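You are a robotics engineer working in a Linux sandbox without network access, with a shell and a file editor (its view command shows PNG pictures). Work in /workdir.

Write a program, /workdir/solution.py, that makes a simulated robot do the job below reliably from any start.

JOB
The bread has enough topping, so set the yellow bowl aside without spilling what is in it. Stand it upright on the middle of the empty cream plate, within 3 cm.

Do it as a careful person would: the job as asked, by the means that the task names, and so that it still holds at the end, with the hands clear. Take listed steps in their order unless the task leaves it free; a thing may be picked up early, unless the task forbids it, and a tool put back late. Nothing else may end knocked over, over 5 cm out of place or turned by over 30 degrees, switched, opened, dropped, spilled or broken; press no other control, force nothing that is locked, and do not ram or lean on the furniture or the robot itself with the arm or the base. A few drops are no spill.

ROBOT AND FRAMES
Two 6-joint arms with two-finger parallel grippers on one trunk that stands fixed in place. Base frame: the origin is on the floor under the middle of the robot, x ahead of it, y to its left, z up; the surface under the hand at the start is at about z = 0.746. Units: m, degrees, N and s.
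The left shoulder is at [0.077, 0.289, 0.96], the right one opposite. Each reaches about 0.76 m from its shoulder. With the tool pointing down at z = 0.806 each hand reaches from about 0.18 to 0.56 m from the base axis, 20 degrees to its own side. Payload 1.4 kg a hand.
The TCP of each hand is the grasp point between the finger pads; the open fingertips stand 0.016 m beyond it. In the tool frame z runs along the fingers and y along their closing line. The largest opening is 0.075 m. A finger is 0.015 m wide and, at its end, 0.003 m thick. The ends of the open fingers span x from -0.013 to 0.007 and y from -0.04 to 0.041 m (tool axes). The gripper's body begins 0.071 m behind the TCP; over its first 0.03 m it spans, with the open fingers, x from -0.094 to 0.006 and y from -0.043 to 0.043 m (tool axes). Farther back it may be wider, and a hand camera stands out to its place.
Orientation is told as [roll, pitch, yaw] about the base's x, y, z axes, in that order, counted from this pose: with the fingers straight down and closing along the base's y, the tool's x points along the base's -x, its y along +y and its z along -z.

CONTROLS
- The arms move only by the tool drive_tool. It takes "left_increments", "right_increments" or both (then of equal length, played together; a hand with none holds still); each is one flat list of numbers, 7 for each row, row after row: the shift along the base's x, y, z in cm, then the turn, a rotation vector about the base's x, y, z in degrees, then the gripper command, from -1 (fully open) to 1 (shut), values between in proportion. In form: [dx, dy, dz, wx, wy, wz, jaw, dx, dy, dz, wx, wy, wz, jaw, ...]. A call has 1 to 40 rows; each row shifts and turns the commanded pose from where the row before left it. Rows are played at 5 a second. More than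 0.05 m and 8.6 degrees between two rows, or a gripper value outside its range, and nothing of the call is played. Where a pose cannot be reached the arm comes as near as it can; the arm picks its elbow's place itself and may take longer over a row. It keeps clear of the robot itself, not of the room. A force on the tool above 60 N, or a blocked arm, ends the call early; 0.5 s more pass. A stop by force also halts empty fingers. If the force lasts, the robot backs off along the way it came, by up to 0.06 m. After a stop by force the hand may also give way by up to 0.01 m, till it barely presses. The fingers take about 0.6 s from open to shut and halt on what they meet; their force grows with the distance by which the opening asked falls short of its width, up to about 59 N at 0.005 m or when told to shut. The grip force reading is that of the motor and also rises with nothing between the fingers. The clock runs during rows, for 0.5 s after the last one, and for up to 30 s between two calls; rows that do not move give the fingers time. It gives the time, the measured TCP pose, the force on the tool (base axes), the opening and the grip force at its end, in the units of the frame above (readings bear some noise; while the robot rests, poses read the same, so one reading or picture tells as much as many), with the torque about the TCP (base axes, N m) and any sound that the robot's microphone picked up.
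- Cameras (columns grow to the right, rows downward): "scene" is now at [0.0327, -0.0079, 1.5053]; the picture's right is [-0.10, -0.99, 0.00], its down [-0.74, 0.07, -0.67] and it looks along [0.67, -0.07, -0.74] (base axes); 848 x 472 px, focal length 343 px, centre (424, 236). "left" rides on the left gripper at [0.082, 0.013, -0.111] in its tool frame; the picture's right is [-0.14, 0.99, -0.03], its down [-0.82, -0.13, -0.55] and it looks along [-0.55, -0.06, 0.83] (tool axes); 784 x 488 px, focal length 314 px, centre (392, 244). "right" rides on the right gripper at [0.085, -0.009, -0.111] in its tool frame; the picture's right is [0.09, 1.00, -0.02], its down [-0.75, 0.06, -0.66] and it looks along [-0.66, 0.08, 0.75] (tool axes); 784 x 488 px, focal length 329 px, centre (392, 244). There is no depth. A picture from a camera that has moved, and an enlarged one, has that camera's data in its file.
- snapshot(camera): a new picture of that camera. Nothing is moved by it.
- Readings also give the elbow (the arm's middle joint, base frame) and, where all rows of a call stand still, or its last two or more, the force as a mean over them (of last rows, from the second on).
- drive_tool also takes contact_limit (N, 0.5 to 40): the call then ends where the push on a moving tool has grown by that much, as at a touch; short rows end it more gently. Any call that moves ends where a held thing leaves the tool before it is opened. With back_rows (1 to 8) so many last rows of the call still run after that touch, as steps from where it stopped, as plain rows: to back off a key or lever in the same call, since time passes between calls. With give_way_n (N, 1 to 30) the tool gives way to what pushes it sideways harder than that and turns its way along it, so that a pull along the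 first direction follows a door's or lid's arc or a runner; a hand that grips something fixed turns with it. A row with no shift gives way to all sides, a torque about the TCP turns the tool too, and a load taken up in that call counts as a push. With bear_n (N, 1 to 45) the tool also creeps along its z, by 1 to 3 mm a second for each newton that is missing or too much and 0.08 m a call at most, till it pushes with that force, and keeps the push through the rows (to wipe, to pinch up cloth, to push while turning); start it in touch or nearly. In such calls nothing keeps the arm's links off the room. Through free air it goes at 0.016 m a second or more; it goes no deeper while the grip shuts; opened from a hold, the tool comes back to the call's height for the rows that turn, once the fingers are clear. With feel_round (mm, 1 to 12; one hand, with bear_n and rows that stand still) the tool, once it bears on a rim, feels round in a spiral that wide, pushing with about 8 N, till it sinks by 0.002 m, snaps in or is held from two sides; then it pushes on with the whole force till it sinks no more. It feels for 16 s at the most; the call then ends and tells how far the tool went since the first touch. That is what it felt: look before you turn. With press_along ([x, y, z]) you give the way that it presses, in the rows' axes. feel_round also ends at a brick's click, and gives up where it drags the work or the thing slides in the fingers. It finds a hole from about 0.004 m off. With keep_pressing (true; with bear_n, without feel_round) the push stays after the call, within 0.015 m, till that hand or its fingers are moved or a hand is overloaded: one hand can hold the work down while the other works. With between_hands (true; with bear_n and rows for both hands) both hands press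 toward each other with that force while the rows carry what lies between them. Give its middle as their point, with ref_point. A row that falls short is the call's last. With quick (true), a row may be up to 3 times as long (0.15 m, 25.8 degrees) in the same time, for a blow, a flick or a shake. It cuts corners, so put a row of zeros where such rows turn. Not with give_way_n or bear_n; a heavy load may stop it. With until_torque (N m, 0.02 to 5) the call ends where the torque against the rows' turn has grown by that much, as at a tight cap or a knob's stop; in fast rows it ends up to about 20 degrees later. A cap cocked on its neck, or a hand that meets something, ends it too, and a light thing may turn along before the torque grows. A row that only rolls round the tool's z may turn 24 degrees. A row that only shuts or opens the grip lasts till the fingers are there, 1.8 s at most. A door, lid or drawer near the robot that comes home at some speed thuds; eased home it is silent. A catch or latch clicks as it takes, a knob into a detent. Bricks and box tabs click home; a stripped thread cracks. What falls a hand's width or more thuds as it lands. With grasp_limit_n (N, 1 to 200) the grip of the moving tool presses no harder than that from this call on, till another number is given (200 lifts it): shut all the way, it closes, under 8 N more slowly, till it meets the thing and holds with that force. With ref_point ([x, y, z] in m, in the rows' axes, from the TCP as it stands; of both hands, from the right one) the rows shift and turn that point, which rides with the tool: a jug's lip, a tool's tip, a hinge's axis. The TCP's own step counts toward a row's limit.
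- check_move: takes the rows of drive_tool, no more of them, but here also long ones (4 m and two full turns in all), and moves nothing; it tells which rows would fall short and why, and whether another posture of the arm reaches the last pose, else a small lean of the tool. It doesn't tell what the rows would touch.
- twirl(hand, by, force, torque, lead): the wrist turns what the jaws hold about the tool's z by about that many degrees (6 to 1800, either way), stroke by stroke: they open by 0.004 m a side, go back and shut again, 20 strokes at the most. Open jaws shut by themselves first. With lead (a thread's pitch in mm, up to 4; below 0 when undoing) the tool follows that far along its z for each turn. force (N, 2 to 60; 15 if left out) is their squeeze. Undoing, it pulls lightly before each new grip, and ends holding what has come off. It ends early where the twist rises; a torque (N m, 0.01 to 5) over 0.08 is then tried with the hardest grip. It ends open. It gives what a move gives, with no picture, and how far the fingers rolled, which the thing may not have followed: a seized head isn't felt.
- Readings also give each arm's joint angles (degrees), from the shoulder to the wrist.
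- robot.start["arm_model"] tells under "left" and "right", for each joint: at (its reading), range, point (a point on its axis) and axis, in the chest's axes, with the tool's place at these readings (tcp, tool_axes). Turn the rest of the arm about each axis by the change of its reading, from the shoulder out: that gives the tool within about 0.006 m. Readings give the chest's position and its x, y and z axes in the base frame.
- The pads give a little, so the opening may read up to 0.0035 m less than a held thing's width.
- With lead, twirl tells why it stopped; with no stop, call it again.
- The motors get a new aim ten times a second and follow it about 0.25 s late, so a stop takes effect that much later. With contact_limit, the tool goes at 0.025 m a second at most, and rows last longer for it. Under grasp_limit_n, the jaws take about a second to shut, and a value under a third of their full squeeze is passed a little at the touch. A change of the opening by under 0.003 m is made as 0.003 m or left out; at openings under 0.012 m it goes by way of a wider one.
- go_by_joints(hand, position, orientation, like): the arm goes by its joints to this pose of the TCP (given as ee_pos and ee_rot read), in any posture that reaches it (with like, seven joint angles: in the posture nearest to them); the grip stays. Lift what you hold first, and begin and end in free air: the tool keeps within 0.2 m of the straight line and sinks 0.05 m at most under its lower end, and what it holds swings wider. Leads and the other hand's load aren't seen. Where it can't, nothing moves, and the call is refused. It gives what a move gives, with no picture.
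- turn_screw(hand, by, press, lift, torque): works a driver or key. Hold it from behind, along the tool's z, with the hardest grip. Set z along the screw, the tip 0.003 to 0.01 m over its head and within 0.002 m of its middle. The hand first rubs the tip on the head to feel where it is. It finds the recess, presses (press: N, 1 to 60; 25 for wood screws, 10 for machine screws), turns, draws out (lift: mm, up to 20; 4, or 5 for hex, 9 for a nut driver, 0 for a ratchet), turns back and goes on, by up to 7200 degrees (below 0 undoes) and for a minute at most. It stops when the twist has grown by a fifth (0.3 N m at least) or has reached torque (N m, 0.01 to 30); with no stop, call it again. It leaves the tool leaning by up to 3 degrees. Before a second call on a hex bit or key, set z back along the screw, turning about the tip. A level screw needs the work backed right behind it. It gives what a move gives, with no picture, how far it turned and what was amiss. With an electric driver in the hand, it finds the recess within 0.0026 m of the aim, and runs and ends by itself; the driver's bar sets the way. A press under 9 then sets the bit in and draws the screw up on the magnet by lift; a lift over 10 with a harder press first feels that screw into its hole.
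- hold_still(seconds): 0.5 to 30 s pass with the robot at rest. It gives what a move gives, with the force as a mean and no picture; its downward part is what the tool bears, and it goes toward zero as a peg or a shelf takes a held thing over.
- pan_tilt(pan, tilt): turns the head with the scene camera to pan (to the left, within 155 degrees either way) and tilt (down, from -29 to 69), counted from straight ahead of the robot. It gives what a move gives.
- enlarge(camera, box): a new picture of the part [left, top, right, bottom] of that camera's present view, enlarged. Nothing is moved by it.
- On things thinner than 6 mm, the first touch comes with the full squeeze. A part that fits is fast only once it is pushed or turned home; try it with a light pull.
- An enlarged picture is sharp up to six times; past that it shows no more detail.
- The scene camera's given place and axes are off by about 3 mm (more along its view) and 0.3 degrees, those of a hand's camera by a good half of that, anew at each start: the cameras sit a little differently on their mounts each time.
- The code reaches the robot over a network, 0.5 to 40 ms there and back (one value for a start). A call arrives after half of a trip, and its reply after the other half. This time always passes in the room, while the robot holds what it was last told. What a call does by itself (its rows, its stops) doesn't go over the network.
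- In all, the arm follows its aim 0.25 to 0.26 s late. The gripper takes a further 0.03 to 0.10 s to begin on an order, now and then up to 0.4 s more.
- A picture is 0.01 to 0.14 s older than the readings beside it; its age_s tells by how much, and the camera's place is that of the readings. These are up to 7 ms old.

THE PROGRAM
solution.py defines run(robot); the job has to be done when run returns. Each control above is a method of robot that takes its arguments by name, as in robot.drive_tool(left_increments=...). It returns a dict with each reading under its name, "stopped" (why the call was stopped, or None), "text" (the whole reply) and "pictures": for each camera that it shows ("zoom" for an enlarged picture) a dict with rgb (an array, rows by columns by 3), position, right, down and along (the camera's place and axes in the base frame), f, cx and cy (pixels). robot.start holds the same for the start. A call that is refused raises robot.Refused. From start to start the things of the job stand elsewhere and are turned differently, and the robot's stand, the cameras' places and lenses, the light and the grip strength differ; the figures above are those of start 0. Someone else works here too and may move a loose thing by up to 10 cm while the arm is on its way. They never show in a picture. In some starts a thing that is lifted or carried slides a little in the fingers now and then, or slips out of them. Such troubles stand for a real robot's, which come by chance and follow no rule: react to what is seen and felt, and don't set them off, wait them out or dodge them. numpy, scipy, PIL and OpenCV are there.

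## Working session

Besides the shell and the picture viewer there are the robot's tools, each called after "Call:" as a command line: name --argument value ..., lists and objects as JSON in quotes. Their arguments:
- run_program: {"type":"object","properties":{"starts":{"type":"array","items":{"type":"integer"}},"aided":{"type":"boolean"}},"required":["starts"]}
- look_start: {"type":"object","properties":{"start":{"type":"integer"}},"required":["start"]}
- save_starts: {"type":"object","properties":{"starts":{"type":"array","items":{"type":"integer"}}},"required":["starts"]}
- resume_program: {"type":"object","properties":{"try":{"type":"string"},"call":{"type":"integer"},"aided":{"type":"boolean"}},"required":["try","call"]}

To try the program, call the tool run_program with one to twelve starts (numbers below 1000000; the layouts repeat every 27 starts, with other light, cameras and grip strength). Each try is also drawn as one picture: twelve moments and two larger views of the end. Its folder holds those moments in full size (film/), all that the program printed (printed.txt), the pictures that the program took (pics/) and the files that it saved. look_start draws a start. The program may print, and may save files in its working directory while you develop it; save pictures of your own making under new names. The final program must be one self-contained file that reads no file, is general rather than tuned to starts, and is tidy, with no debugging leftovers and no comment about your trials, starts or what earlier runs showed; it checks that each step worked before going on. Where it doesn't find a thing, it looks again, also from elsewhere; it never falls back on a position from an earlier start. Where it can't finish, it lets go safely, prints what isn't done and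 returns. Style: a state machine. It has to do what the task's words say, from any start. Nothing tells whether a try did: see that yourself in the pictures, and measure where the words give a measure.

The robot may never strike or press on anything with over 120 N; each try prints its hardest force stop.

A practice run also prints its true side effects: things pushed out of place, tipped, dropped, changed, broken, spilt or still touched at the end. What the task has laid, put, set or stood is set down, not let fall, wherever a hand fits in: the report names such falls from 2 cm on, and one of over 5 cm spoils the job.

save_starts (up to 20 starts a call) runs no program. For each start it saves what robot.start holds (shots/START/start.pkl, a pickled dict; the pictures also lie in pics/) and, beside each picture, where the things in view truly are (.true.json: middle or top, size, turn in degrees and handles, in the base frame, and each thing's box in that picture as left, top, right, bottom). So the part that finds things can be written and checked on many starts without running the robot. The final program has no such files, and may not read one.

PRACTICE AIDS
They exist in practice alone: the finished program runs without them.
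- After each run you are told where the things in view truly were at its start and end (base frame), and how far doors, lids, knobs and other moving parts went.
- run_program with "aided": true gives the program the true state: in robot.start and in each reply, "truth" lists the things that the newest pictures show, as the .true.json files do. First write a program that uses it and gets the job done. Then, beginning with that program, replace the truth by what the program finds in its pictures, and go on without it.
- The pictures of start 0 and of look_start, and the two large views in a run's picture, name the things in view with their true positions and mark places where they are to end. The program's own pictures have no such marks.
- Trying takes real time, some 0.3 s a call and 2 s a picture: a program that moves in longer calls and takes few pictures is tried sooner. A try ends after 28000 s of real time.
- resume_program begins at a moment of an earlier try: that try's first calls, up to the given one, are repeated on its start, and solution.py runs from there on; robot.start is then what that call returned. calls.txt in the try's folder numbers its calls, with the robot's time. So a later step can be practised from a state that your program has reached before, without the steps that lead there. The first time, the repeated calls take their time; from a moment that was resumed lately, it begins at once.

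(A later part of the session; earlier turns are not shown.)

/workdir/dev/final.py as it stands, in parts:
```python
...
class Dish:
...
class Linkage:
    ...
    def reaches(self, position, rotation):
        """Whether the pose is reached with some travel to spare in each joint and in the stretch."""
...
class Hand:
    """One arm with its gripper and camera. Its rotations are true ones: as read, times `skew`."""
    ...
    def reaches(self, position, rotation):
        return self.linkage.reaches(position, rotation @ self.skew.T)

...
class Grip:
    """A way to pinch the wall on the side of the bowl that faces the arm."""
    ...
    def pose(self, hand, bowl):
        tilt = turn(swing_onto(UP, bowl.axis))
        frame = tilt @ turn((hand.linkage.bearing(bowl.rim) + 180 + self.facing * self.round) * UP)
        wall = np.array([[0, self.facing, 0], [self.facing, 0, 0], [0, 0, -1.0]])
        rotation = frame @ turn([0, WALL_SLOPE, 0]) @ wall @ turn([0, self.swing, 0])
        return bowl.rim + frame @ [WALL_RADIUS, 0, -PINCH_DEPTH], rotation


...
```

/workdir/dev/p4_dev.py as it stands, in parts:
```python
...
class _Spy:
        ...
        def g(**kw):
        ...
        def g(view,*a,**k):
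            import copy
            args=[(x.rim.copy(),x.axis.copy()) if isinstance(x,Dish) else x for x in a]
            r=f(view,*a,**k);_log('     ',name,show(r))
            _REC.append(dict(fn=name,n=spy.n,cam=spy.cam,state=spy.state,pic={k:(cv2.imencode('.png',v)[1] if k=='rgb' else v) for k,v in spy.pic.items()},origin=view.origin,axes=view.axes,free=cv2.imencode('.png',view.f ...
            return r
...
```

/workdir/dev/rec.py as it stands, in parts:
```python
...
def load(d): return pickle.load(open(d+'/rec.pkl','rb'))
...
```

```bash
cd /workdir && cat runs/007_start4/log.txt | cut -c1-200
```

```text
SURVEY
  #1 6.8 l n31 p [249, 459, 979] lag [-1, -1, -1] F [-1, -2, -2] gap 0.0749 0.1 q [103, 75, 90, -34] 
  #2 7.7 r n2 p [251, -481, 982] lag [1, -1, 2] F [2, 0, 2] gap 0.0749 0.0 q [99, 76, 90, -37] 
  #3 pan_tilt {'pan': 0, 'tilt': 54}
  #4 snapshot scene |  bowl [476, -155, 776] t0 y-175.0 | plate [624, 153, 760] t0 y164.0
      find_bowl [497, -163, 771] t0.7 s0.94/1.00
  #5 enlarge scene |  bowl [476, -155, 776] t0 y-175.0 | plate [624, 153, 760] t0 y164.0
      find_bowl [475, -156, 803] t0.3 s0.98/1.00
      plate_rims [628, 155, 762] t3.4 s0.88/1.00
  #6 enlarge scene |  bowl [476, -155, 776] t0 y-175.0 | plate [624, 153, 760] t0 y164.0
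      plate_rims [622, 151, 775] t0.2 s0.92/1.00
PLAN
   PLAN left Grip(swing=18, round=15, facing=1) place [622, 151, 765] True table 0.7547
APPROACH
  #7 18.3 l n40 p [397, -94, 884] lag [-14, 56, 13] F [3, -2, 0] gap 0.0359 0.1 q [62, 57, 73, 86] 
  #8 20.8 l n10 p [413, -149, 876] lag [1, 0, 4] F [-5, 6, 0] gap 0.0359 0.0 q [45, 61, 74, 100] 
  #9 snapshot left |  bowl [476, -155, 776] t0 y-175.0 | plate [624, 153, 760] t0 y164.0
      find_bowl [473, -155, 798] t1.8 s0.69/0.70
  #10 23.1 l n8 p [428, -125, 841] lag [0, -2, 8] F [0, 0, 2] gap 0.0359 0.1 q [52, 54, 72, 98] 
  #11 24.2 l n3 p [428, -124, 831] lag [0, -2, 6] F [0, -2, 1] gap 0.0359 0.1 q [54, 53, 72, 98] 
  #12 snapshot left |  bowl [476, -155, 776] t0 y-175.0 | plate [624, 153, 760] t0 y164.0
      find_bowl [476, -152, 801] t0.2 s0.84/0.84
  #13 25.9 l n5 p [429, -123, 801] lag [0, -1, 7] F [-2, 2, 2] gap 0.0359 0.0 q [56, 48, 72, 98] 
  #14 26.8 l n2 p [429, -122, 795] lag [1, -2, 7] F [0, 0, 2] gap 0.0359 0.1 q [57, 47, 72, 98] 
  #15 snapshot left |  bowl [476, -155, 776] t0 y-175.0 | plate [624, 153, 760] t0 y164.0
      find_bowl [476, -152, 801] t0.5 s0.82/0.81
   SKEW [ 0.4 -1.2  0.4] table 0.7506
PINCH
  #16 27.9 l n1 p [429, -122, 792] lag [0, -2, 5] F [2, -1, 2] gap 0.0221 0.2 q [58, 46, 72, 98] 
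  #17 28.8 l n1 p [428, -123, 793] lag [0, -2, 5] F [-5, 4, 1] gap 0.013 0.1 q [57, 46, 72, 98] 
  #18 30.3 l n4 p [428, -123, 793] lag [0, -2, 5] F [-4, 2, 2] gap 0.0073 53.7 q [57, 46, 72, 98] 
  #19 snapshot left |  bowl [479, -147, 778] t6 y-164.0 | plate [624, 153, 760] t0 y164.0
      find_bowl [479, -143, 802] t5.7 s0.62/0.64
   HELD [-10, -54, -2] [ 0.25 -0.12 -0.96] depth 6.1
CARRY
  #20 32.6 l n8 p [428, -125, 837] lag [-1, 2, 1] F [-5, 4, -1] gap 0.007 53.3 q [37, 67, 76, 99] 
  #21 snapshot left |  bowl [480, -146, 816] t3 y-163.0 | plate [624, 153, 760] t0 y164.0
      find_bowl [480, -145, 841] t2.6 s0.63/0.64
   HELD [-11, -54, 0] [ 0.23 -0.16 -0.96] depth 6.5
CARRY
  #22 34.9 l n8 p [467, -34, 826] lag [-5, 1, -11] F [10, -7, -3] gap 0.007 53.7 q [65, 52, 77, 99] 
  #23 snapshot left |  bowl [521, -46, 806] t2 y-153.0 | plate [624, 153, 760] t0 y164.0
      find_bowl [520, -44, 831] t2.5 s0.62/0.63
   HELD [-11, -54, -1] [ 0.22 -0.17 -0.96] depth 8.2
CARRY
  #24 37.1 l n8 p [510, 54, 823] lag [-6, 0, -11] F [4, -1, -2] gap 0.007 53.7 q [72, 48, 78, 98] 
  #25 snapshot left |  bowl [565, 53, 805] t2 y-142.0 | plate [624, 153, 760] t0 y164.0
      find_bowl [565, 54, 829] t1.7 s0.61/0.64
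   HELD [-12, -54, 0] [ 0.22 -0.17 -0.96] depth 7.0
CARRY
  #26 39.4 l n8 p [564, 140, 834] lag [-4, -1, -2] F [-7, 0, 0] gap 0.007 54.1 q [66, 50, 78, 98] 
  #27 snapshot left |  bowl [618, 150, 817] t1 y-131.0 | plate [624, 153, 760] t0 y164.0
      find_bowl [618, 151, 841] t0.8 s0.63/0.63
   HELD [-11, -54, -1] [ 0.22 -0.18 -0.96] depth 7.8
ALIGN
  #28 snapshot left |  bowl [618, 150, 817] t1 y-131.0 | plate [624, 153, 760] t0 y164.0
      find_bowl [618, 151, 841] t0.8 s0.63/0.63
      plate_rims [622, 153, 771] t0.1 s0.44/0.44
   HELD [-11, -54, -1] [ 0.22 -0.18 -0.96] depth 7.8
LOWER
  #29 41.0 l n4 p [566, 140, 818] lag [-2, -1, 4] F [-2, 0, 1] gap 0.007 54.0 q [68, 47, 78, 98] 
  #30 snapshot left |  bowl [621, 151, 802] t0 y-131.0 | plate [624, 153, 760] t0 y164.0
      find_bowl [620, 151, 825] t0.3 s0.63/0.63
  #31 41.9 l n1 p [565, 141, 812] lag [-5, 0, 0] F [-12, 1, 0] gap 0.007 54.1 q [68, 47, 78, 98] 
  #32 42.6 l n1 p [566, 141, 810] lag [-5, 0, 1] F [-4, 0, 1] gap 0.007 54.0 q [68, 47, 78, 98] 
  #33 43.3 l n1 p [568, 141, 809] lag [-3, 0, 3] F [-4, 0, 0] gap 0.007 54.1 q [68, 46, 78, 98] 
  #34 44.1 l n1 p [568, 141, 807] lag [-2, -1, 4] F [0, -1, 0] gap 0.007 53.5 q [68, 46, 78, 98] 
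  #35 44.8 l n1 p [569, 140, 804] lag [-1, -1, 5] F [0, 0, 1] gap 0.007 53.8 q [68, 45, 78, 98] 
  #36 45.5 l n1 p [570, 140, 803] lag [0, -1, 6] F [6, -2, 0] gap 0.007 54.1 q [68, 45, 78, 98] 
  #37 46.3 l n1 p [571, 140, 802] lag [1, -1, 8] F [0, 0, 2] gap 0.007 54.6 q [68, 44, 78, 98] 
   HELD [-12, -54, 0] [ 0.22 -0.18 -0.96] depth 6.7
RELEASE
  #38 47.6 l n2 p [572, 140, 802] lag [2, -1, 8] F [1, 0, 2] gap 0.013 0.0 q [68, 44, 78, 98] 
  #39 48.7 l n2 p [572, 140, 802] lag [2, -2, 8] F [1, -1, 2] gap 0.0218 0.0 q [68, 44, 78, 98] 
  #40 49.9 l n2 p [572, 140, 801] lag [2, -1, 7] F [-3, 1, 1] gap 0.0359 0.1 q [68, 44, 78, 98] 
WITHDRAW
  #41 snapshot left |  bowl [627, 150, 786] t0 y-131.0 | plate [624, 153, 760] t0 y164.0
      find_bowl [626, 150, 809] t0.9 s0.79/0.82
  #42 50.9 l n2 p [567, 140, 802] lag [-4, 1, -6] F [-6, 1, -2] gap 0.0359 0.0 q [67, 46, 78, 98] 
  #43 53.2 l n9 p [567, 139, 864] lag [-3, 0, -11] F [-1, 0, -3] gap 0.0359 0.1 q [58, 59, 78, 98] 
SURVEY
  #44 61.8 l n40 p [253, 459, 979] lag [3, -1, -1] F [3, 1, 1] gap 0.0359 0.0 q [102, 76, 91, -33] 
  #45 62.5 l n1 p [252, 459, 979] lag [2, -1, -1] F [4, 1, 2] gap 0.0359 0.0 q [102, 76, 91, -33] 
  #46 snapshot scene |  bowl [627, 150, 786] t0 y-131.0 | plate [624, 153, 760] t0 y164.0
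      find_bowl [644, 156, 788] t4.2 s0.89/1.00
  #47 enlarge scene |  bowl [627, 150, 786] t0 y-131.0 | plate [624, 153, 760] t0 y164.0
      find_bowl [630, 150, 810] t1.1 s0.79/1.00
      plate_rims 
  #48 pan_tilt {'pan': 0, 'tilt': 46}
  #49 snapshot scene |  bowl [627, 150, 786] t0 y-131.0 | plate [624, 153, 760] t0 y164.0
      find_bowl [643, 155, 788] t2.5 s0.93/1.00
  #50 enlarge scene |  bowl [627, 150, 786] t0 y-131.0 | plate [624, 153, 760] t0 y164.0
      find_bowl [629, 150, 811] t1.7 s0.89/1.00
      plate_rims 
  #51 pan_tilt {'pan': 18, 'tilt': 58}
  #52 snapshot scene |  bowl [627, 150, 786] t0 y-131.0 | plate [624, 153, 760] t0 y164.0
      find_bowl [644, 153, 789] t3.4 s0.94/1.00
  #53 enlarge scene |  bowl [627, 150, 786] t0 y-131.0 | plate [624, 153, 760] t0 y164.0
      find_bowl [630, 150, 812] t1.3 s0.90/1.00
      plate_rims 
  #54 pan_tilt {'pan': -18, 'tilt': 58}
  #55 snapshot scene |  bowl [627, 150, 786] t0 y-131.0 | plate [624, 153, 760] t0 y164.0
      find_bowl [638, 154, 795] t2.1 s0.86/1.00
  #56 enlarge scene |  bowl [627, 150, 786] t0 y-131.0 | plate [624, 153, 760] t0 y164.0
      find_bowl [628, 151, 811] t1.3 s0.80/1.00
      plate_rims [623, 157, 769] t0.5 s0.38/0.70
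  #57 enlarge scene |  bowl [627, 150, 786] t0 y-131.0 | plate [624, 153, 760] t0 y164.0
      plate_rims [623, 152, 773] t1.5 s0.70/0.70
```

```bash
cd /workdir && cat runs/005_start4/log.txt | cut -c1-170 | sed -n '/PINCH/,/WITHDRAW/p'; cat runs/005_start4/calls.txt | tail -20 | cut -c1-150
```

```text
PINCH
  #19 30.3 l n1 p [435, -114, 797] lag [1, -1, 3] F [0, 0, 1] gap 0.0221 0.1 q [51, 52, 79, 88] 
  #20 31.2 l n1 p [435, -114, 797] lag [1, -1, 3] F [-3, 2, 0] gap 0.013 0.1 q [51, 52, 79, 88] 
  #21 32.7 l n4 p [435, -115, 797] lag [1, -1, 3] F [0, 0, 0] gap 0.0047 53.4 q [51, 52, 79, 88] 
  #22 snapshot left |  bowl [482, -152, 782] t7 y-168.0 | plate [624, 153, 760] t0 y164.0
      find_bowl [488, -151, 802] t5.5 s0.63
   HELD [-9, -63, 9] [ 0.14 -0.15 -0.98] depth -0.5
CARRY
  #23 35.0 l n8 p [434, -116, 843] lag [-1, 1, 1] F [-6, 5, -1] gap 0.0047 54.0 q [35, 68, 80, 89] 
  #24 snapshot left |  bowl [482, -152, 825] t4 y-167.0 | plate [624, 153, 760] t0 y164.0
      find_bowl [488, -154, 844] t3.5 s0.60
   HELD [-9, -64, 11] [ 0.17 -0.14 -0.98] depth -3.3
CARRY
  #25 37.2 l n8 p [473, -24, 835] lag [-2, 1, -11] F [3, -2, -3] gap 0.0047 54.0 q [50, 65, 80, 89] 
  #26 snapshot left |  bowl [522, -51, 811] t4 y-157.0 | plate [624, 153, 760] t0 y164.0
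      find_bowl [523, -48, 838] t3.7 s0.63
   HELD [-7, -55, 3] [ 0.1  -0.12 -0.99] depth 3.5
CARRY
  #27 39.5 l n8 p [514, 63, 830] lag [-5, -1, -10] F [3, -2, -2] gap 0.0047 53.5 q [56, 63, 83, 89] 
  #28 snapshot left |  bowl [568, 47, 807] t3 y-146.0 | plate [624, 153, 760] t0 y164.0
      find_bowl [575, 48, 829] t4.6 s0.56
   HELD [-9, -62, 7] [ 0.11 -0.17 -0.98] depth 3.1
CARRY
  #29 41.7 l n8 p [554, 154, 829] lag [-6, 0, -12] F [-6, 0, -2] gap 0.0047 54.4 q [60, 58, 83, 89] 
  #30 snapshot left |  bowl [610, 150, 808] t1 y-135.0 | plate [624, 153, 760] t0 y164.0
      find_bowl [621, 151, 824] t4.0 s0.61
   HELD [-10, -66, 13] [ 0.16 -0.15 -0.97] depth -4.4
ALIGN
  #31 snapshot left |  bowl [610, 150, 808] t1 y-135.0 | plate [624, 153, 760] t0 y164.0
      find_bowl [622, 151, 823] t4.1 s0.60
      plate_rims [623, 153, 771] t0.4 s0.46/0.46 ; [641, 172, 769] t0.4 s0.19/0.19
   HELD [-11, -66, 14] [ 0.17 -0.14 -0.98] depth -6.5
LOWER
  #32 43.1 l n3 p [553, 154, 832] lag [-1, -1, 3] F [-7, 0, 1] gap 0.0047 54.0 q [60, 58, 79, 89] 
  #33 snapshot left |  bowl [610, 149, 811] t4 y-135.0 | plate [624, 153, 760] t0 y164.0
      find_bowl [620, 150, 827] t0.9 s0.60
  #34 44.0 l n1 p [554, 155, 827] lag [-3, -1, 0] F [-2, 0, -1] gap 0.0047 54.0 q [60, 58, 79, 88] 
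  #35 44.7 l n1 p [555, 155, 826] lag [-3, -1, 3] F [-3, -1, 1] gap 0.0047 54.2 q [60, 58, 79, 88] 
  #36 45.4 l n1 p [555, 155, 824] lag [-2, -1, 3] F [-2, 0, 0] gap 0.0047 53.5 q [60, 58, 79, 88] 
  #37 46.2 l n1 p [556, 155, 821] lag [-1, -1, 3] F [-2, 0, 1] gap 0.0047 54.2 q [60, 57, 79, 88] 
  #38 46.9 l n1 p [556, 155, 819] lag [-1, -1, 4] F [1, 0, 0] gap 0.0047 54.0 q [60, 56, 79, 88] 
  #39 47.6 l n1 p [557, 155, 817] lag [0, -2, 6] F [0, 1, 1] gap 0.0047 53.6 q [60, 56, 79, 88] 
  #40 48.4 l n1 p [557, 155, 813] lag [-1, -1, 5] F [-5, 0, 1] gap 0.0047 54.5 q [61, 56, 79, 88] 
  #41 49.1 l n1 p [557, 155, 810] lag [-1, -2, 5] F [-1, -1, 1] gap 0.0047 53.9 q [61, 55, 79, 88] 
  #42 49.9 l n1 p [558, 154, 809] lag [1, -2, 6] F [0, -2, 1] gap 0.0047 54.3 q [61, 54, 79, 88] 
   HELD [-10, -65, 13] [ 0.16 -0.15 -0.97] depth -4.3
RELEASE
  #43 51.2 l n2 p [558, 154, 809] lag [1, -2, 6] F [-1, -1, 1] gap 0.0127 0.0 q [61, 54, 79, 88] 
  #44 52.3 l n2 p [558, 154, 809] lag [1, -2, 6] F [-2, -1, 1] gap 0.0216 0.1 q [61, 54, 79, 88] 
  #45 53.5 l n2 p [558, 154, 809] lag [1, -3, 6] F [-4, 0, 1] gap 0.0356 0.1 q [61, 54, 79, 89] 
WITHDRAW
42 49.9 s drive_tool
43 51.2 s drive_tool
44 52.3 s drive_tool
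45 53.5 s drive_tool
46 53.5 s snapshot
47 54.6 s drive_tool
48 56.7 s drive_tool
49 65.1 s drive_tool
50 65.1 s snapshot
51 65.2 s enlarge
52 66.6 s pan_tilt
53 66.6 s snapshot
54 66.7 s enlarge
55 68.2 s pan_tilt
56 68.2 s snapshot
57 68.3 s enlarge
58 70.0 s pan_tilt
59 70.0 s snapshot
60 70.1 s enlarge
61 70.4 s enlarge
```

View /workdir/runs/007_start4/film.png

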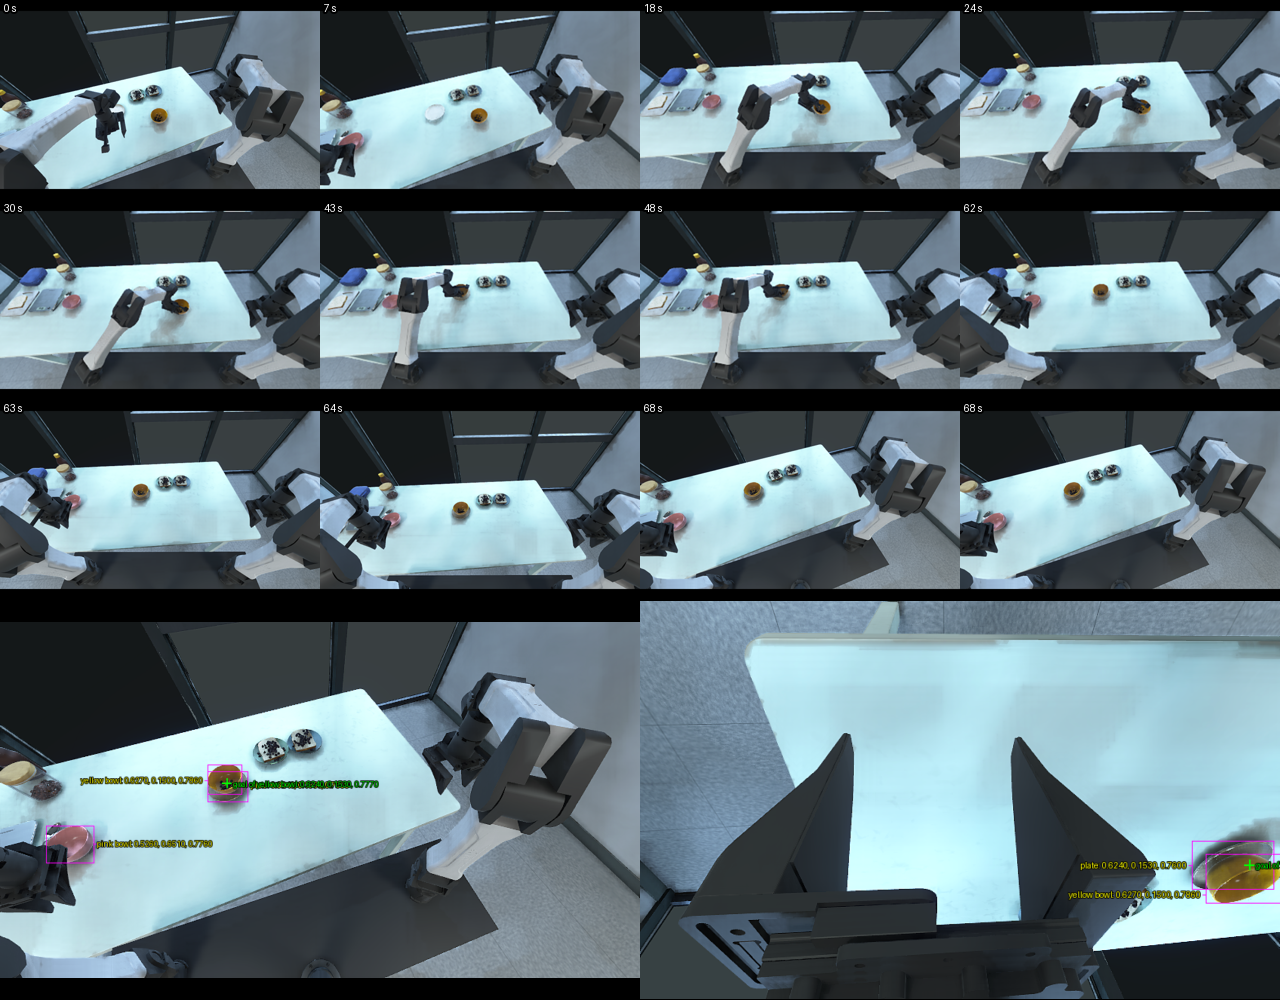

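```bash
cd /workdir && cat runs/005_start4/log.txt | cut -c1-170 | sed -n '1,/PINCH/p;/WITHDRAW/,$p' | head -60; ls runs/005_start4 runs/005_start4/film; grep -il "chip bowl" -r runs shots start0 2>/dev/null | head
```

```text
SURVEY
  #1 6.8 l n31 p [249, 459, 979] lag [-1, -1, -1] F [-2, -3, -3] gap 0.0749 0.1 q [103, 75, 90, -34] 
  #2 7.7 r n2 p [251, -480, 983] lag [1, 0, 3] F [0, 1, 1] gap 0.0749 0.0 q [99, 76, 90, -37] 
  #3 pan_tilt {'pan': 0, 'tilt': 54}
  #4 snapshot scene |  bowl [476, -155, 776] t0 y-175.0 | plate [624, 153, 760] t0 y164.0
      find_bowl [509, -169, 756] t4.2 s0.99
  #5 enlarge scene |  bowl [476, -155, 776] t0 y-175.0 | plate [624, 153, 760] t0 y164.0
      find_bowl [475, -156, 804] t0.3 s0.94
      plate_rims [630, 153, 760] t3.9 s0.86/1.00
  #6 enlarge scene |  bowl [476, -155, 776] t0 y-175.0 | plate [624, 153, 760] t0 y164.0
      plate_rims [623, 152, 774] t0.4 s0.93/1.00
PLAN
   PLAN left Grip(swing=10, round=5, facing=1) place [623, 152, 764] True table 0.7545
APPROACH
  #7 18.4 l n40 p [406, -111, 881] lag [-7, 28, 9] F [4, -3, 2] gap 0.0359 0.0 q [48, 64, 80, 84] 
  #8 20.3 l n7 p [414, -139, 876] lag [1, 0, 5] F [-5, 5, -1] gap 0.0359 0.1 q [33, 70, 80, 91] 
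  #9 snapshot left |  bowl [476, -155, 776] t0 y-175.0 | plate [624, 153, 760] t0 y164.0
      find_bowl [474, -155, 798] t2.5 s0.64
  #10 22.5 l n8 p [436, -122, 842] lag [0, -3, 8] F [0, 0, 1] gap 0.0359 0.0 q [41, 61, 79, 88] 
  #11 23.7 l n3 p [435, -118, 830] lag [0, -2, 5] F [1, -1, 2] gap 0.0359 0.0 q [44, 59, 79, 88] 
  #12 snapshot left |  bowl [476, -155, 776] t0 y-175.0 | plate [624, 153, 760] t0 y164.0
      find_bowl [477, -152, 802] t1.6 s0.78
  #13 25.3 l n5 p [436, -117, 805] lag [2, -3, 11] F [-1, 0, 2] gap 0.0359 0.0 q [50, 53, 79, 88] 
  #14 26.4 l n3 p [434, -113, 791] lag [1, -3, 7] F [0, -1, 2] gap 0.0359 0.1 q [53, 50, 79, 88] 
  #15 snapshot left |  bowl [476, -155, 776] t0 y-175.0 | plate [624, 153, 760] t0 y164.0
      find_bowl [476, -152, 801] t0.2 s0.62
  #16 27.5 l n2 p [435, -113, 791] lag [2, -2, 4] F [-2, 2, 0] gap 0.0359 0.0 q [53, 50, 79, 88] 
  #17 28.4 l n2 p [433, -112, 791] lag [0, 0, 0] F [-4, 4, 0] gap 0.0359 0.1 q [53, 51, 79, 88] 
  #18 29.3 l n2 p [435, -115, 797] lag [1, -1, 3] F [-6, 4, 0] gap 0.0359 0.0 q [51, 52, 79, 88] 
   SKEW [ 0.9 -1.2  0.4] table 0.7513
PINCH
WITHDRAW
  #46 snapshot left |  bowl [615, 148, 786] t0 y-134.0 | plate [624, 153, 760] t0 y164.0
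      find_bowl [613, 148, 811] t0.5 s0.73
  #47 54.6 l n2 p [556, 154, 814] lag [-2, 0, -4] F [6, -1, 0] gap 0.0356 0.0 q [60, 56, 79, 88] 
  #48 56.7 l n8 p [555, 153, 866] lag [-3, -1, -10] F [-2, 0, -2] gap 0.0356 0.1 q [51, 68, 79, 89] 
SURVEY
  #49 65.1 l n39 p [252, 458, 978] lag [3, -2, -1] F [2, 0, 0] gap 0.0356 0.1 q [102, 75, 91, -32] 
  #50 snapshot scene |  bowl [615, 148, 786] t0 y-134.0 | plate [624, 153, 760] t0 y164.0
      find_bowl [649, 155, 769] t3.6 s0.88
  #51 enlarge scene |  bowl [615, 148, 786] t0 y-134.0 | plate [624, 153, 760] t0 y164.0
      find_bowl [611, 146, 817] t0.7 s0.91
      plate_rims 
  #52 pan_tilt {'pan': 0, 'tilt': 46}
  #53 snapshot scene |  bowl [615, 148, 786] t0 y-134.0 | plate [624, 153, 760] t0 y164.0
      find_bowl [656, 157, 765] t1.4 s0.74
  #54 enlarge scene |  bowl [615, 148, 786] t0 y-134.0 | plate [624, 153, 760] t0 y164.0
      find_bowl [612, 146, 816] t0.7 s0.96
      plate_rims 
  #55 pan_tilt {'pan': 18, 'tilt': 58}
  #56 snapshot scene |  bowl [615, 148, 786] t0 y-134.0 | plate [624, 153, 760] t0 y164.0
      find_bowl [637, 151, 783] t4.4 s0.78
  #57 enlarge scene |  bowl [615, 148, 786] t0 y-134.0 | plate [624, 153, 760] t0 y164.0
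      find_bowl [614, 147, 815] t0.2 s0.96
      plate_rims 
  #58 pan_tilt {'pan': -18, 'tilt': 58}
  #59 snapshot scene |  bowl [615, 148, 786] t0 y-134.0 | plate [624, 153, 760] t0 y164.0
      find_bowl [653, 159, 767] t1.9 s0.72
  #60 enlarge scene |  bowl [615, 148, 786] t0 y-134.0 | plate [624, 153, 760] t0 y164.0
      find_bowl [612, 147, 815] t0.4 s0.91
runs/005_start4:
calls.txt
film
film.png
log.txt
pics
printed.txt
rec.pkl
solution.py

runs/005_start4/film:
00_0s.png
01_7s.png
02_18s.png
03_24s.png
04_29s.png
05_42s.png
06_47s.png
07_65s.png
08_65s.png
09_67s.png
10_70s.png
11_70s.png
```

View /workdir/runs/005_start4/film.png

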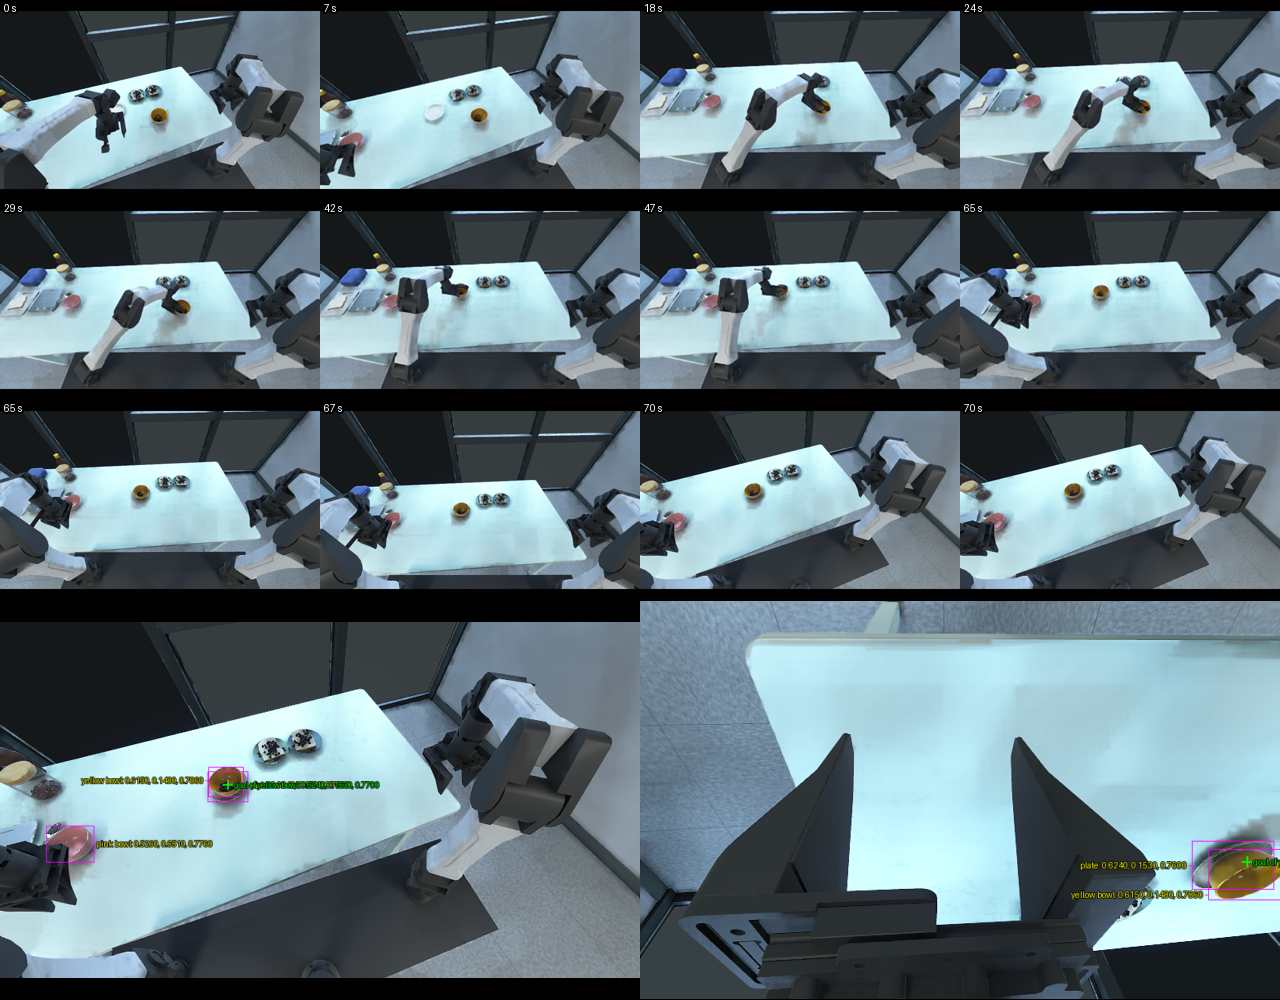

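```bash
cd /workdir && printf 'def run(robot):\n    robot.hold_still(seconds=0.5)\n' > solution.py
```

```text
(no output)
```

Call:
resume_program --try "005_start4" --call 49

```text
start 4: the program ran to its end; ended at 66 s after 1 calls; force stops 0; side effects: chip bowl was pushed out of place; picture: runs/008_start4/film.png
truly, at the start (base frame, m): yellow bowl middle [0.476, -0.155, 0.776], turned -175.0 degrees; plate middle [0.624, 0.153, 0.76], turned 164.0 degrees; chocolate chip middle [0.453, -0.13, 0.773], turned -110.0 degrees; chocolate chip middle [0.462, -0.119, 0.767], turned 148.0 degrees; chocolate chip middle [0.45, -0.129, 0.763], turned 6.0 degrees; chocolate chip middle [0.461, -0.135, 0.77], turned -18.0 degrees; chocolate chip middle [0.473, -0.127, 0.76], turned 90.0 degrees; chocolate chip middle [0.461, -0.139, 0.76], turned 145.0 degrees; chocolate chip middle [0.452, -0.147, 0.763], turned 71.0 degrees; chocolate chip middle [0.484, -0.127, 0.761], turned -135.0 degrees; chocolate chip middle [0.464, -0.146, 0.76], turned -117.0 degrees; chocolate chip middle [0.49, -0.138, 0.76], turned -110.0 degrees; chocolate chip middle [0.477, -0.151, 0.76], turned 97.0 degrees; chocolate chip middle [0.471, -0.162, 0.76], turned -178.0 degrees; chocolate chip middle [0.506, -0.149, 0.761], turned -118.0 degrees; chocolate chip middle [0.493, -0.163, 0.76], turned -175.0 degrees
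truly, at the end (base frame, m): yellow bowl middle [0.615, 0.148, 0.786], turned -134.0 degrees; plate middle [0.624, 0.153, 0.76], turned 164.0 degrees; pink bowl middle [0.526, 0.651, 0.776], turned -91.0 degrees
```

Call:
resume_program --try "005_start4" --call 27

```text
start 4: the program ran to its end; ended at 40 s after 1 calls; force stops 0; side effects: chip bowl was pushed out of place; bowl yellow is still touched; picture: runs/009_start4/film.png
truly, at the start (base frame, m): yellow bowl middle [0.476, -0.155, 0.776], turned -175.0 degrees; plate middle [0.624, 0.153, 0.76], turned 164.0 degrees; chocolate chip middle [0.453, -0.13, 0.773], turned -110.0 degrees; chocolate chip middle [0.462, -0.119, 0.767], turned 148.0 degrees; chocolate chip middle [0.45, -0.129, 0.763], turned 6.0 degrees; chocolate chip middle [0.461, -0.135, 0.77], turned -18.0 degrees; chocolate chip middle [0.473, -0.127, 0.76], turned 90.0 degrees; chocolate chip middle [0.461, -0.139, 0.76], turned 145.0 degrees; chocolate chip middle [0.452, -0.147, 0.763], turned 71.0 degrees; chocolate chip middle [0.484, -0.127, 0.761], turned -135.0 degrees; chocolate chip middle [0.464, -0.146, 0.76], turned -117.0 degrees; chocolate chip middle [0.49, -0.138, 0.76], turned -110.0 degrees; chocolate chip middle [0.477, -0.151, 0.76], turned 97.0 degrees; chocolate chip middle [0.471, -0.162, 0.76], turned -178.0 degrees; chocolate chip middle [0.506, -0.149, 0.761], turned -118.0 degrees; chocolate chip middle [0.493, -0.163, 0.76], turned -175.0 degrees
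truly, at the end (base frame, m): yellow bowl middle [0.568, 0.047, 0.807], turned -146.0 degrees; plate middle [0.624, 0.153, 0.76], turned 164.0 degrees; chocolate chip middle [0.568, 0.043, 0.791], turned 174.0 degrees; chocolate chip middle [0.572, 0.061, 0.791], turned -167.0 degrees; chocolate chip middle [0.579, 0.071, 0.792], turned -89.0 degrees; chocolate chip middle [0.586, 0.062, 0.79], turned -134.0 degrees; chocolate chip middle [0.588, 0.072, 0.793], turned -81.0 degrees; chocolate chip middle [0.587, 0.05, 0.79], turned -99.0 degrees; chocolate chip middle [0.705, -0.028, 0.778], turned -163.0 degrees; chocolate chip middle [0.716, -0.03, 0.78], turned -143.0 degrees; chocolate chip middle [0.72, -0.022, 0.778], turned 121.0 degrees; chocolate chip middle [0.735, 0.012, 0.765], turned 131.0 degrees; chocolate chip middle [0.719, -0.044, 0.778], turned 22.0 degrees; chocolate chip middle [0.736, -0.013, 0.777], turned 101.0 degrees; chocolate chip middle [0.734, -0.04, 0.778], turned -73.0 degrees; chocolate chip middle [0.738, -0.032, 0.78], turned 141.0 degrees
```

Call:
resume_program --try "007_start4" --call 24

```text
start 4: the program ran to its end; ended at 38 s after 1 calls; force stops 0; side effects: bowl yellow is still touched; picture: runs/010_start4/film.png
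truly, at the start (base frame, m): yellow bowl middle [0.476, -0.155, 0.776], turned -175.0 degrees; plate middle [0.624, 0.153, 0.76], turned 164.0 degrees; chocolate chip middle [0.453, -0.13, 0.773], turned -110.0 degrees; chocolate chip middle [0.462, -0.119, 0.767], turned 148.0 degrees; chocolate chip middle [0.45, -0.129, 0.763], turned 6.0 degrees; chocolate chip middle [0.461, -0.135, 0.77], turned -18.0 degrees; chocolate chip middle [0.473, -0.127, 0.76], turned 90.0 degrees; chocolate chip middle [0.461, -0.139, 0.76], turned 145.0 degrees; chocolate chip middle [0.452, -0.147, 0.763], turned 71.0 degrees; chocolate chip middle [0.484, -0.127, 0.761], turned -135.0 degrees; chocolate chip middle [0.464, -0.146, 0.76], turned -117.0 degrees; chocolate chip middle [0.49, -0.138, 0.76], turned -110.0 degrees; chocolate chip middle [0.477, -0.151, 0.76], turned 97.0 degrees; chocolate chip middle [0.471, -0.162, 0.76], turned -178.0 degrees; chocolate chip middle [0.506, -0.149, 0.761], turned -118.0 degrees; chocolate chip middle [0.493, -0.163, 0.76], turned -175.0 degrees
truly, at the end (base frame, m): yellow bowl middle [0.565, 0.053, 0.805], turned -142.0 degrees; plate middle [0.624, 0.153, 0.76], turned 164.0 degrees; chocolate chip middle [0.562, 0.057, 0.79], turned 131.0 degrees; chocolate chip middle [0.561, 0.043, 0.789], turned -143.0 degrees; chocolate chip middle [0.572, 0.038, 0.789], turned 166.0 degrees; chocolate chip middle [0.573, 0.07, 0.79], turned -85.0 degrees; chocolate chip middle [0.58, 0.054, 0.789], turned -142.0 degrees; chocolate chip middle [0.586, 0.074, 0.79], turned -75.0 degrees; chocolate chip middle [0.705, -0.028, 0.778], turned -163.0 degrees; chocolate chip middle [0.716, -0.03, 0.78], turned -143.0 degrees; chocolate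 chip middle [0.72, -0.022, 0.778], turned 121.0 degrees; chocolate chip middle [0.719, -0.044, 0.778], turned 22.0 degrees; chocolate chip middle [0.735, 0.012, 0.765], turned 131.0 degrees; chocolate chip middle [0.736, -0.013, 0.777], turned 101.0 degrees; chocolate chip middle [0.734, -0.04, 0.778], turned -73.0 degrees; chocolate chip middle [0.73, -0.049, 0.778], turned 126.0 degrees
```

```bash
cd /workdir && cat > solution.py <<'E'
import numpy as np
def run(robot):
    for cam in ('left',):
        r=robot.snapshot(camera=cam)
        T=r['truth'];b=[t for t in T if t['name']=='yellow bowl'][0]
        a=np.radians(b['yaw']);R=np.array([[np.cos(a),-np.sin(a),0],[np.sin(a),np.cos(a),0],[0,0,1]])
        L=[((np.array(t['centre'])-b['centre'])@R*1000).round().astype(int).tolist() for t in T if 'chip' in t['name']]
        print(len(T),sorted(l for l in L if np.hypot(l[0],l[1])<70))
        print([t for t in T if 'chip' in t['name']][0])
E
```

```text
(no output)
```

Call:
resume_program --try "005_start4" --call 12 --aided true

```text
start 4: the program ran to its end; ended at 24 s after 1 calls; force stops 0; side effects: none; picture: runs/011_start4/film.png
truly, at the start (base frame, m): yellow bowl middle [0.476, -0.155, 0.776], turned -175.0 degrees; plate middle [0.624, 0.153, 0.76], turned 164.0 degrees; chocolate chip middle [0.453, -0.13, 0.773], turned -110.0 degrees; chocolate chip middle [0.462, -0.119, 0.767], turned 148.0 degrees; chocolate chip middle [0.45, -0.129, 0.763], turned 6.0 degrees; chocolate chip middle [0.461, -0.135, 0.77], turned -18.0 degrees; chocolate chip middle [0.473, -0.127, 0.76], turned 90.0 degrees; chocolate chip middle [0.461, -0.139, 0.76], turned 145.0 degrees; chocolate chip middle [0.452, -0.147, 0.763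], turned 71.0 degrees; chocolate chip middle [0.484, -0.127, 0.761], turned -135.0 degrees; chocolate chip middle [0.464, -0.146, 0.76], turned -117.0 degrees; chocolate chip middle [0.49, -0.138, 0.76], turned -110.0 degrees; chocolate chip middle [0.477, -0.151, 0.76], turned 97.0 degrees; chocolate chip middle [0.471, -0.162, 0.76], turned -178.0 degrees; chocolate chip middle [0.506, -0.149, 0.761], turned -118.0 degrees; chocolate chip middle [0.493, -0.163, 0.76], turned -175.0 degrees
truly, at the end (base frame, m): yellow bowl middle [0.476, -0.155, 0.776], turned -175.0 degrees; plate middle [0.624, 0.153, 0.76], turned 164.0 degrees; chocolate chip middle [0.453, -0.13, 0.773], turned -110.0 degrees; chocolate chip middle [0.461, -0.135, 0.77], turned -18.0 degrees; chocolate chip middle [0.45, -0.129, 0.763], turned 6.0 degrees; chocolate chip middle [0.462, -0.119, 0.767], turned 148.0 degrees; chocolate chip middle [0.465, -0.127, 0.764], turned -103.0 degrees; chocolate chip middle [0.458, -0.126, 0.761], turned 66.0 degrees; chocolate chip middle [0.449, -0.138, 0.76], turned 106.0 degrees; chocolate chip middle [0.452, -0.147, 0.763], turned 71.0 degrees; chocolate chip middle [0.444, -0.15, 0.761], turned -106.0 degrees; chocolate chip middle [0.461, -0.139, 0.76], turned 145.0 degrees; chocolate chip middle [0.464, -0.146, 0.76], turned -117.0 degrees; chocolate chip middle [0.473, -0.127, 0.76], turned 90.0 degrees; chocolate chip middle [0.454, -0.157, 0.76], turned 147.0 degrees; chocolate chip middle [0.484, -0.127, 0.761], turned -135.0 degrees
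16 [[-10, -27, -15], [1, -28, -16], [9, -29, -12], [11, -37, -9], [11, -10, -16], [13, -21, -6], [14, -17, -16], [15, -30, -15], [21, -27, -3], [22, 0, -16], [23, -10, -13], [24, -28, -13], [25, -19, -16], [31, -8, -15]]
{'name': 'chocolate chip', 'centre': [0.453, -0.13, 0.773], 'size': [0.012, 0.012, 0.008], 'yaw': -110.0, 'tilt': 132, 'foot_top_z': [0.766, 0.781]}
```

Call:
resume_program --try "005_start4" --call 22 --aided true

```text
start 4: the program ran to its end; ended at 33 s after 1 calls; force stops 0; side effects: chip bowl was pushed out of place; bowl yellow is still touched; picture: runs/012_start4/film.png
truly, at the start (base frame, m): yellow bowl middle [0.476, -0.155, 0.776], turned -175.0 degrees; plate middle [0.624, 0.153, 0.76], turned 164.0 degrees; chocolate chip middle [0.453, -0.13, 0.773], turned -110.0 degrees; chocolate chip middle [0.462, -0.119, 0.767], turned 148.0 degrees; chocolate chip middle [0.45, -0.129, 0.763], turned 6.0 degrees; chocolate chip middle [0.461, -0.135, 0.77], turned -18.0 degrees; chocolate chip middle [0.473, -0.127, 0.76], turned 90.0 degrees; chocolate chip middle [0.461, -0.139, 0.76], turned 145.0 degrees; chocolate chip middle [0.452, -0.147, 0.763], turned 71.0 degrees; chocolate chip middle [0.484, -0.127, 0.761], turned -135.0 degrees; chocolate chip middle [0.464, -0.146, 0.76], turned -117.0 degrees; chocolate chip middle [0.49, -0.138, 0.76], turned -110.0 degrees; chocolate chip middle [0.477, -0.151, 0.76], turned 97.0 degrees; chocolate chip middle [0.471, -0.162, 0.76], turned -178.0 degrees; chocolate chip middle [0.506, -0.149, 0.761], turned -118.0 degrees; chocolate chip middle [0.493, -0.163, 0.76], turned -175.0 degrees
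truly, at the end (base frame, m): yellow bowl middle [0.482, -0.152, 0.781], turned -168.0 degrees; plate middle [0.624, 0.153, 0.76], turned 164.0 degrees; chocolate chip middle [0.459, -0.136, 0.763], turned -22.0 degrees; chocolate chip middle [0.465, -0.127, 0.765], turned 175.0 degrees; chocolate chip middle [0.465, -0.141, 0.766], turned 51.0 degrees; chocolate chip middle [0.472, -0.134, 0.763], turned 74.0 degrees; chocolate chip middle [0.459, -0.154, 0.765], turned 175.0 degrees; chocolate chip middle [0.479, -0.118, 0.764], turned 94.0 degrees; chocolate chip middle [0.479, -0.128, 0.764], turned -164.0 degrees; chocolate chip middle [0.473, -0.145, 0.765], turned -176.0 degrees; chocolate chip middle [0.47, -0.154, 0.765], turned -84.0 degrees; chocolate chip middle [0.483, -0.138, 0.764], turned -156.0 degrees; chocolate chip middle [0.482, -0.147, 0.765], turned 155.0 degrees; chocolate chip middle [0.489, -0.128, 0.763], turned 118.0 degrees; chocolate chip middle [0.482, -0.159, 0.767], turned 153.0 degrees; chocolate chip middle [0.471, -0.17, 0.768], turned 86.0 degrees
16 [[-12, -22, -18], [-4, -34, -17], [-4, -13, -17], [-2, -24, -17], [-1, -5, -16], [1, 7, -14], [6, -20, -18], [7, -9, -16], [11, -28, -16], [12, -1, -16], [14, -14, -15], [15, 15, -13], [19, -20, -18], [23, -3, -16]]
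{'name': 'chocolate chip', 'centre': [0.459, -0.136, 0.763], 'size': [0.012, 0.011, 0.007], 'yaw': -22.0, 'tilt': 118, 'foot_top_z': [0.756, 0.771]}
```

```bash
cd /workdir && python3 dev/rec.py 005_start4:12,15,22,27
```

```text
(no output)
```

View /tmp/m.png

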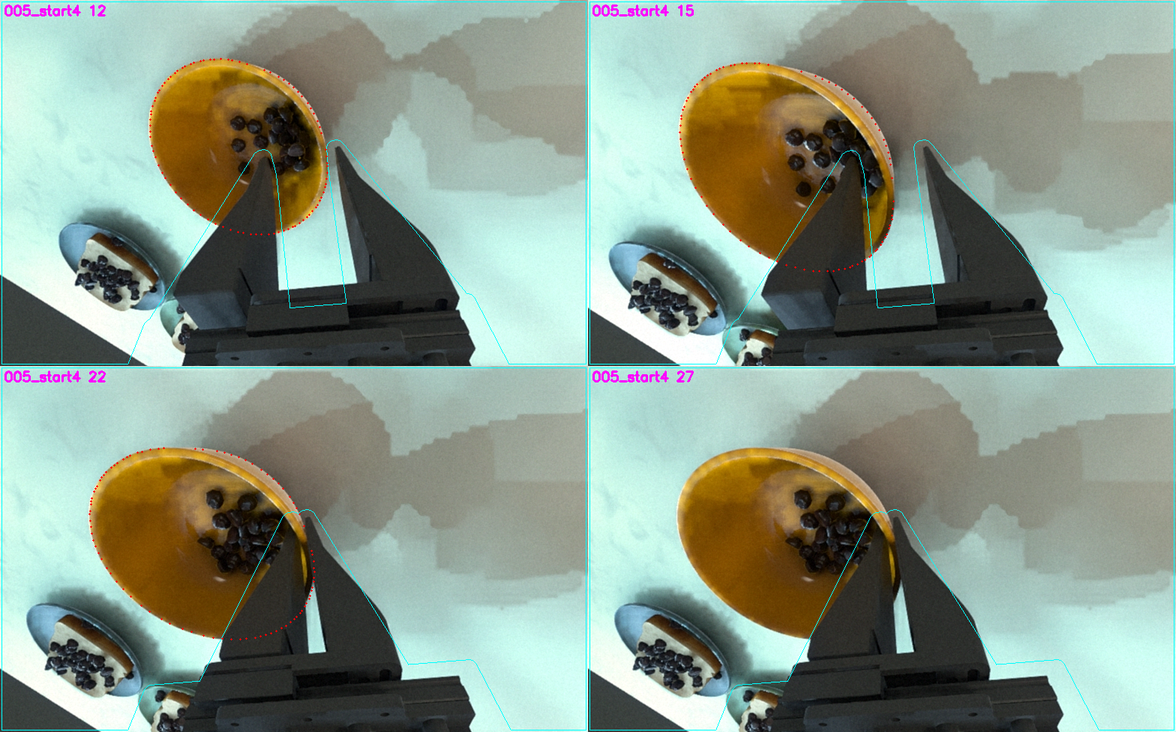

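```bash
cd /workdir && cat > /tmp/reach.py <<'E'
import sys,pickle;sys.path.insert(0,'dev')
import numpy as np, final as F
s=pickle.load(open('shots/0/start.pkl','rb'))
print(s['arm_model']['left']['range'])
class R: start=s
h=F.Hand(R,'left');print(h.linkage.base)
def reach(g):
    ok=[]
    for d in np.arange(0.40,0.76,0.01):
        b=F.Dish(np.array([h.linkage.base[0]+d*np.cos(.5),h.linkage.base[1]-d*np.sin(.5),0.80]),F.UP)
        p,r=g.pose(h,b)
        if h.reaches(p,r) and h.reaches(p+0.05*F.UP,r): ok.append(d)
    return f'{min(ok):.2f}-{max(ok):.2f}' if ok else '   --    '
print('round',[20,10,0,-10,-20,-30])
for rd in (20,10,0,-15,-30,-45,-60,-75,-90):
    print(f'{rd:4d}',*[reach(F.Grip(sw,rd,1)) for sw in (20,10,0,-10,-20,-30)])
E
python3 /tmp/reach.py; cat runs/007_start3/log.txt | cut -c1-170 | sed -n '/^PLAN/,/^CARRY/p' | grep -v '^  #[0-9]* [0-9.]* . n[0-9]* .*gap 0.03' | head -70
```

```text
[[-148.0, 173.0], [-88.0, 118.0], [0.0, 0.0], [2.0, 175.0], [-88.0, 88.0], [2.0, 178.0], [-118.0, 118.0]]
[0.0599 0.2999 0.9191]
round [20, 10, 0, -10, -20, -30]
  20 0.40-0.64 0.40-0.63 0.40-0.62 0.40-0.60    --        --    
  10 0.40-0.62 0.40-0.62 0.40-0.62 0.40-0.61 0.40-0.60 0.40-0.58
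   0 0.40-0.60 0.40-0.60 0.40-0.61 0.40-0.61 0.40-0.61 0.40-0.60
 -15 0.40-0.55 0.40-0.57 0.40-0.59 0.40-0.60 0.40-0.62 0.40-0.63
 -30 0.40-0.51 0.40-0.54 0.40-0.57 0.40-0.59 0.40-0.62 0.40-0.64
 -45 0.40-0.46 0.40-0.50 0.40-0.54 0.40-0.57 0.40-0.61 0.40-0.64
 -60 0.40-0.41 0.40-0.47 0.40-0.51 0.40-0.55 0.40-0.59 0.40-0.63
 -75    --     0.40-0.43 0.40-0.48 0.40-0.52 0.40-0.57 0.40-0.61
 -90    --     0.40-0.40 0.40-0.45 0.40-0.49 0.40-0.54 0.40-0.58
PLAN
   PLAN right Grip(swing=10, round=5, facing=1) place [490, -75, 754] False table 0.7543
APPROACH
  #8 snapshot right |  bowl [564, -134, 777] t0 y-151.0 | plate [622, 206, 761] t0 y-67.0
      find_bowl [562, -129, 806] t0.9 s0.86/0.87
  #11 snapshot right |  bowl [564, -134, 777] t0 y-151.0 | plate [622, 206, 761] t0 y-67.0
      find_bowl [564, -129, 807] t0.5 s0.89/0.89
  #14 snapshot right |  bowl [564, -134, 777] t0 y-151.0 | plate [622, 206, 761] t0 y-67.0
      find_bowl [564, -129, 807] t0.3 s0.86/0.86
   SKEW [-0.2  0.7 -0.2] table 0.7568
PINCH
  #16 23.3 r n1 p [511, -152, 799] lag [0, -1, 2] F [-4, -3, 0] gap 0.0218 0.1 q [87, 37, 100, -87] 
  #17 24.2 r n1 p [512, -151, 799] lag [1, -1, 3] F [3, 0, 0] gap 0.0129 0.2 q [87, 37, 100, -87] 
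  #18 25.7 r n4 p [513, -151, 799] lag [1, 0, 3] F [1, 1, 2] gap 0.0043 59.3 q [87, 37, 100, -87] 
  #19 snapshot right |  bowl [563, -132, 778] t2 y-148.0 | plate [622, 206, 761] t0 y-67.0
      find_bowl [562, -126, 808] t2.0 s0.70/0.71
   HELD [-3, -56, 1] [ 0.15 -0.16 -0.97] depth 7.7
CARRY
PLAN
   PLAN left Grip(swing=10, round=5, facing=1) place [619, 204, 767] True table 0.7568
APPROACH
  #46 snapshot left |  bowl [495, -78, 777] t0 y-140.0 | plate [622, 206, 761] t0 y-67.0
      find_bowl [498, -83, 805] t2.2 s0.86/0.88
  #49 snapshot left |  bowl [495, -78, 777] t0 y-140.0 | plate [622, 206, 761] t0 y-67.0
      find_bowl [501, -80, 804] t0.7 s0.87/0.87
  #52 snapshot left |  bowl [495, -78, 777] t0 y-140.0 | plate [622, 206, 761] t0 y-67.0
      find_bowl [501, -82, 805] t0.2 s0.81/0.83
   SKEW [-1.3 -0.7 -0.1] table 0.7549
PINCH
  #53 68.2 l n1 p [456, -48, 797] lag [-1, -1, 5] F [-1, -1, 1] gap 0.0218 0.0 q [68, 44, 78, 88] 
  #54 68.9 l n1 p [456, -49, 796] lag [0, -2, 4] F [-4, 2, 0] gap 0.0129 0.1 q [68, 44, 78, 88] 
  #55 70.4 l n4 p [456, -49, 797] lag [0, -2, 5] F [-3, 2, 2] gap 0.0062 59.0 q [68, 44, 78, 88] 
  #56 snapshot left |  bowl [500, -74, 778] t4 y-132.0 | plate [622, 206, 761] t0 y-67.0
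      find_bowl [505, -75, 807] t4.1 s0.62/0.67
   HELD [-7, -56, -1] [ 0.11 -0.17 -0.98] depth 9.7
CARRY
```

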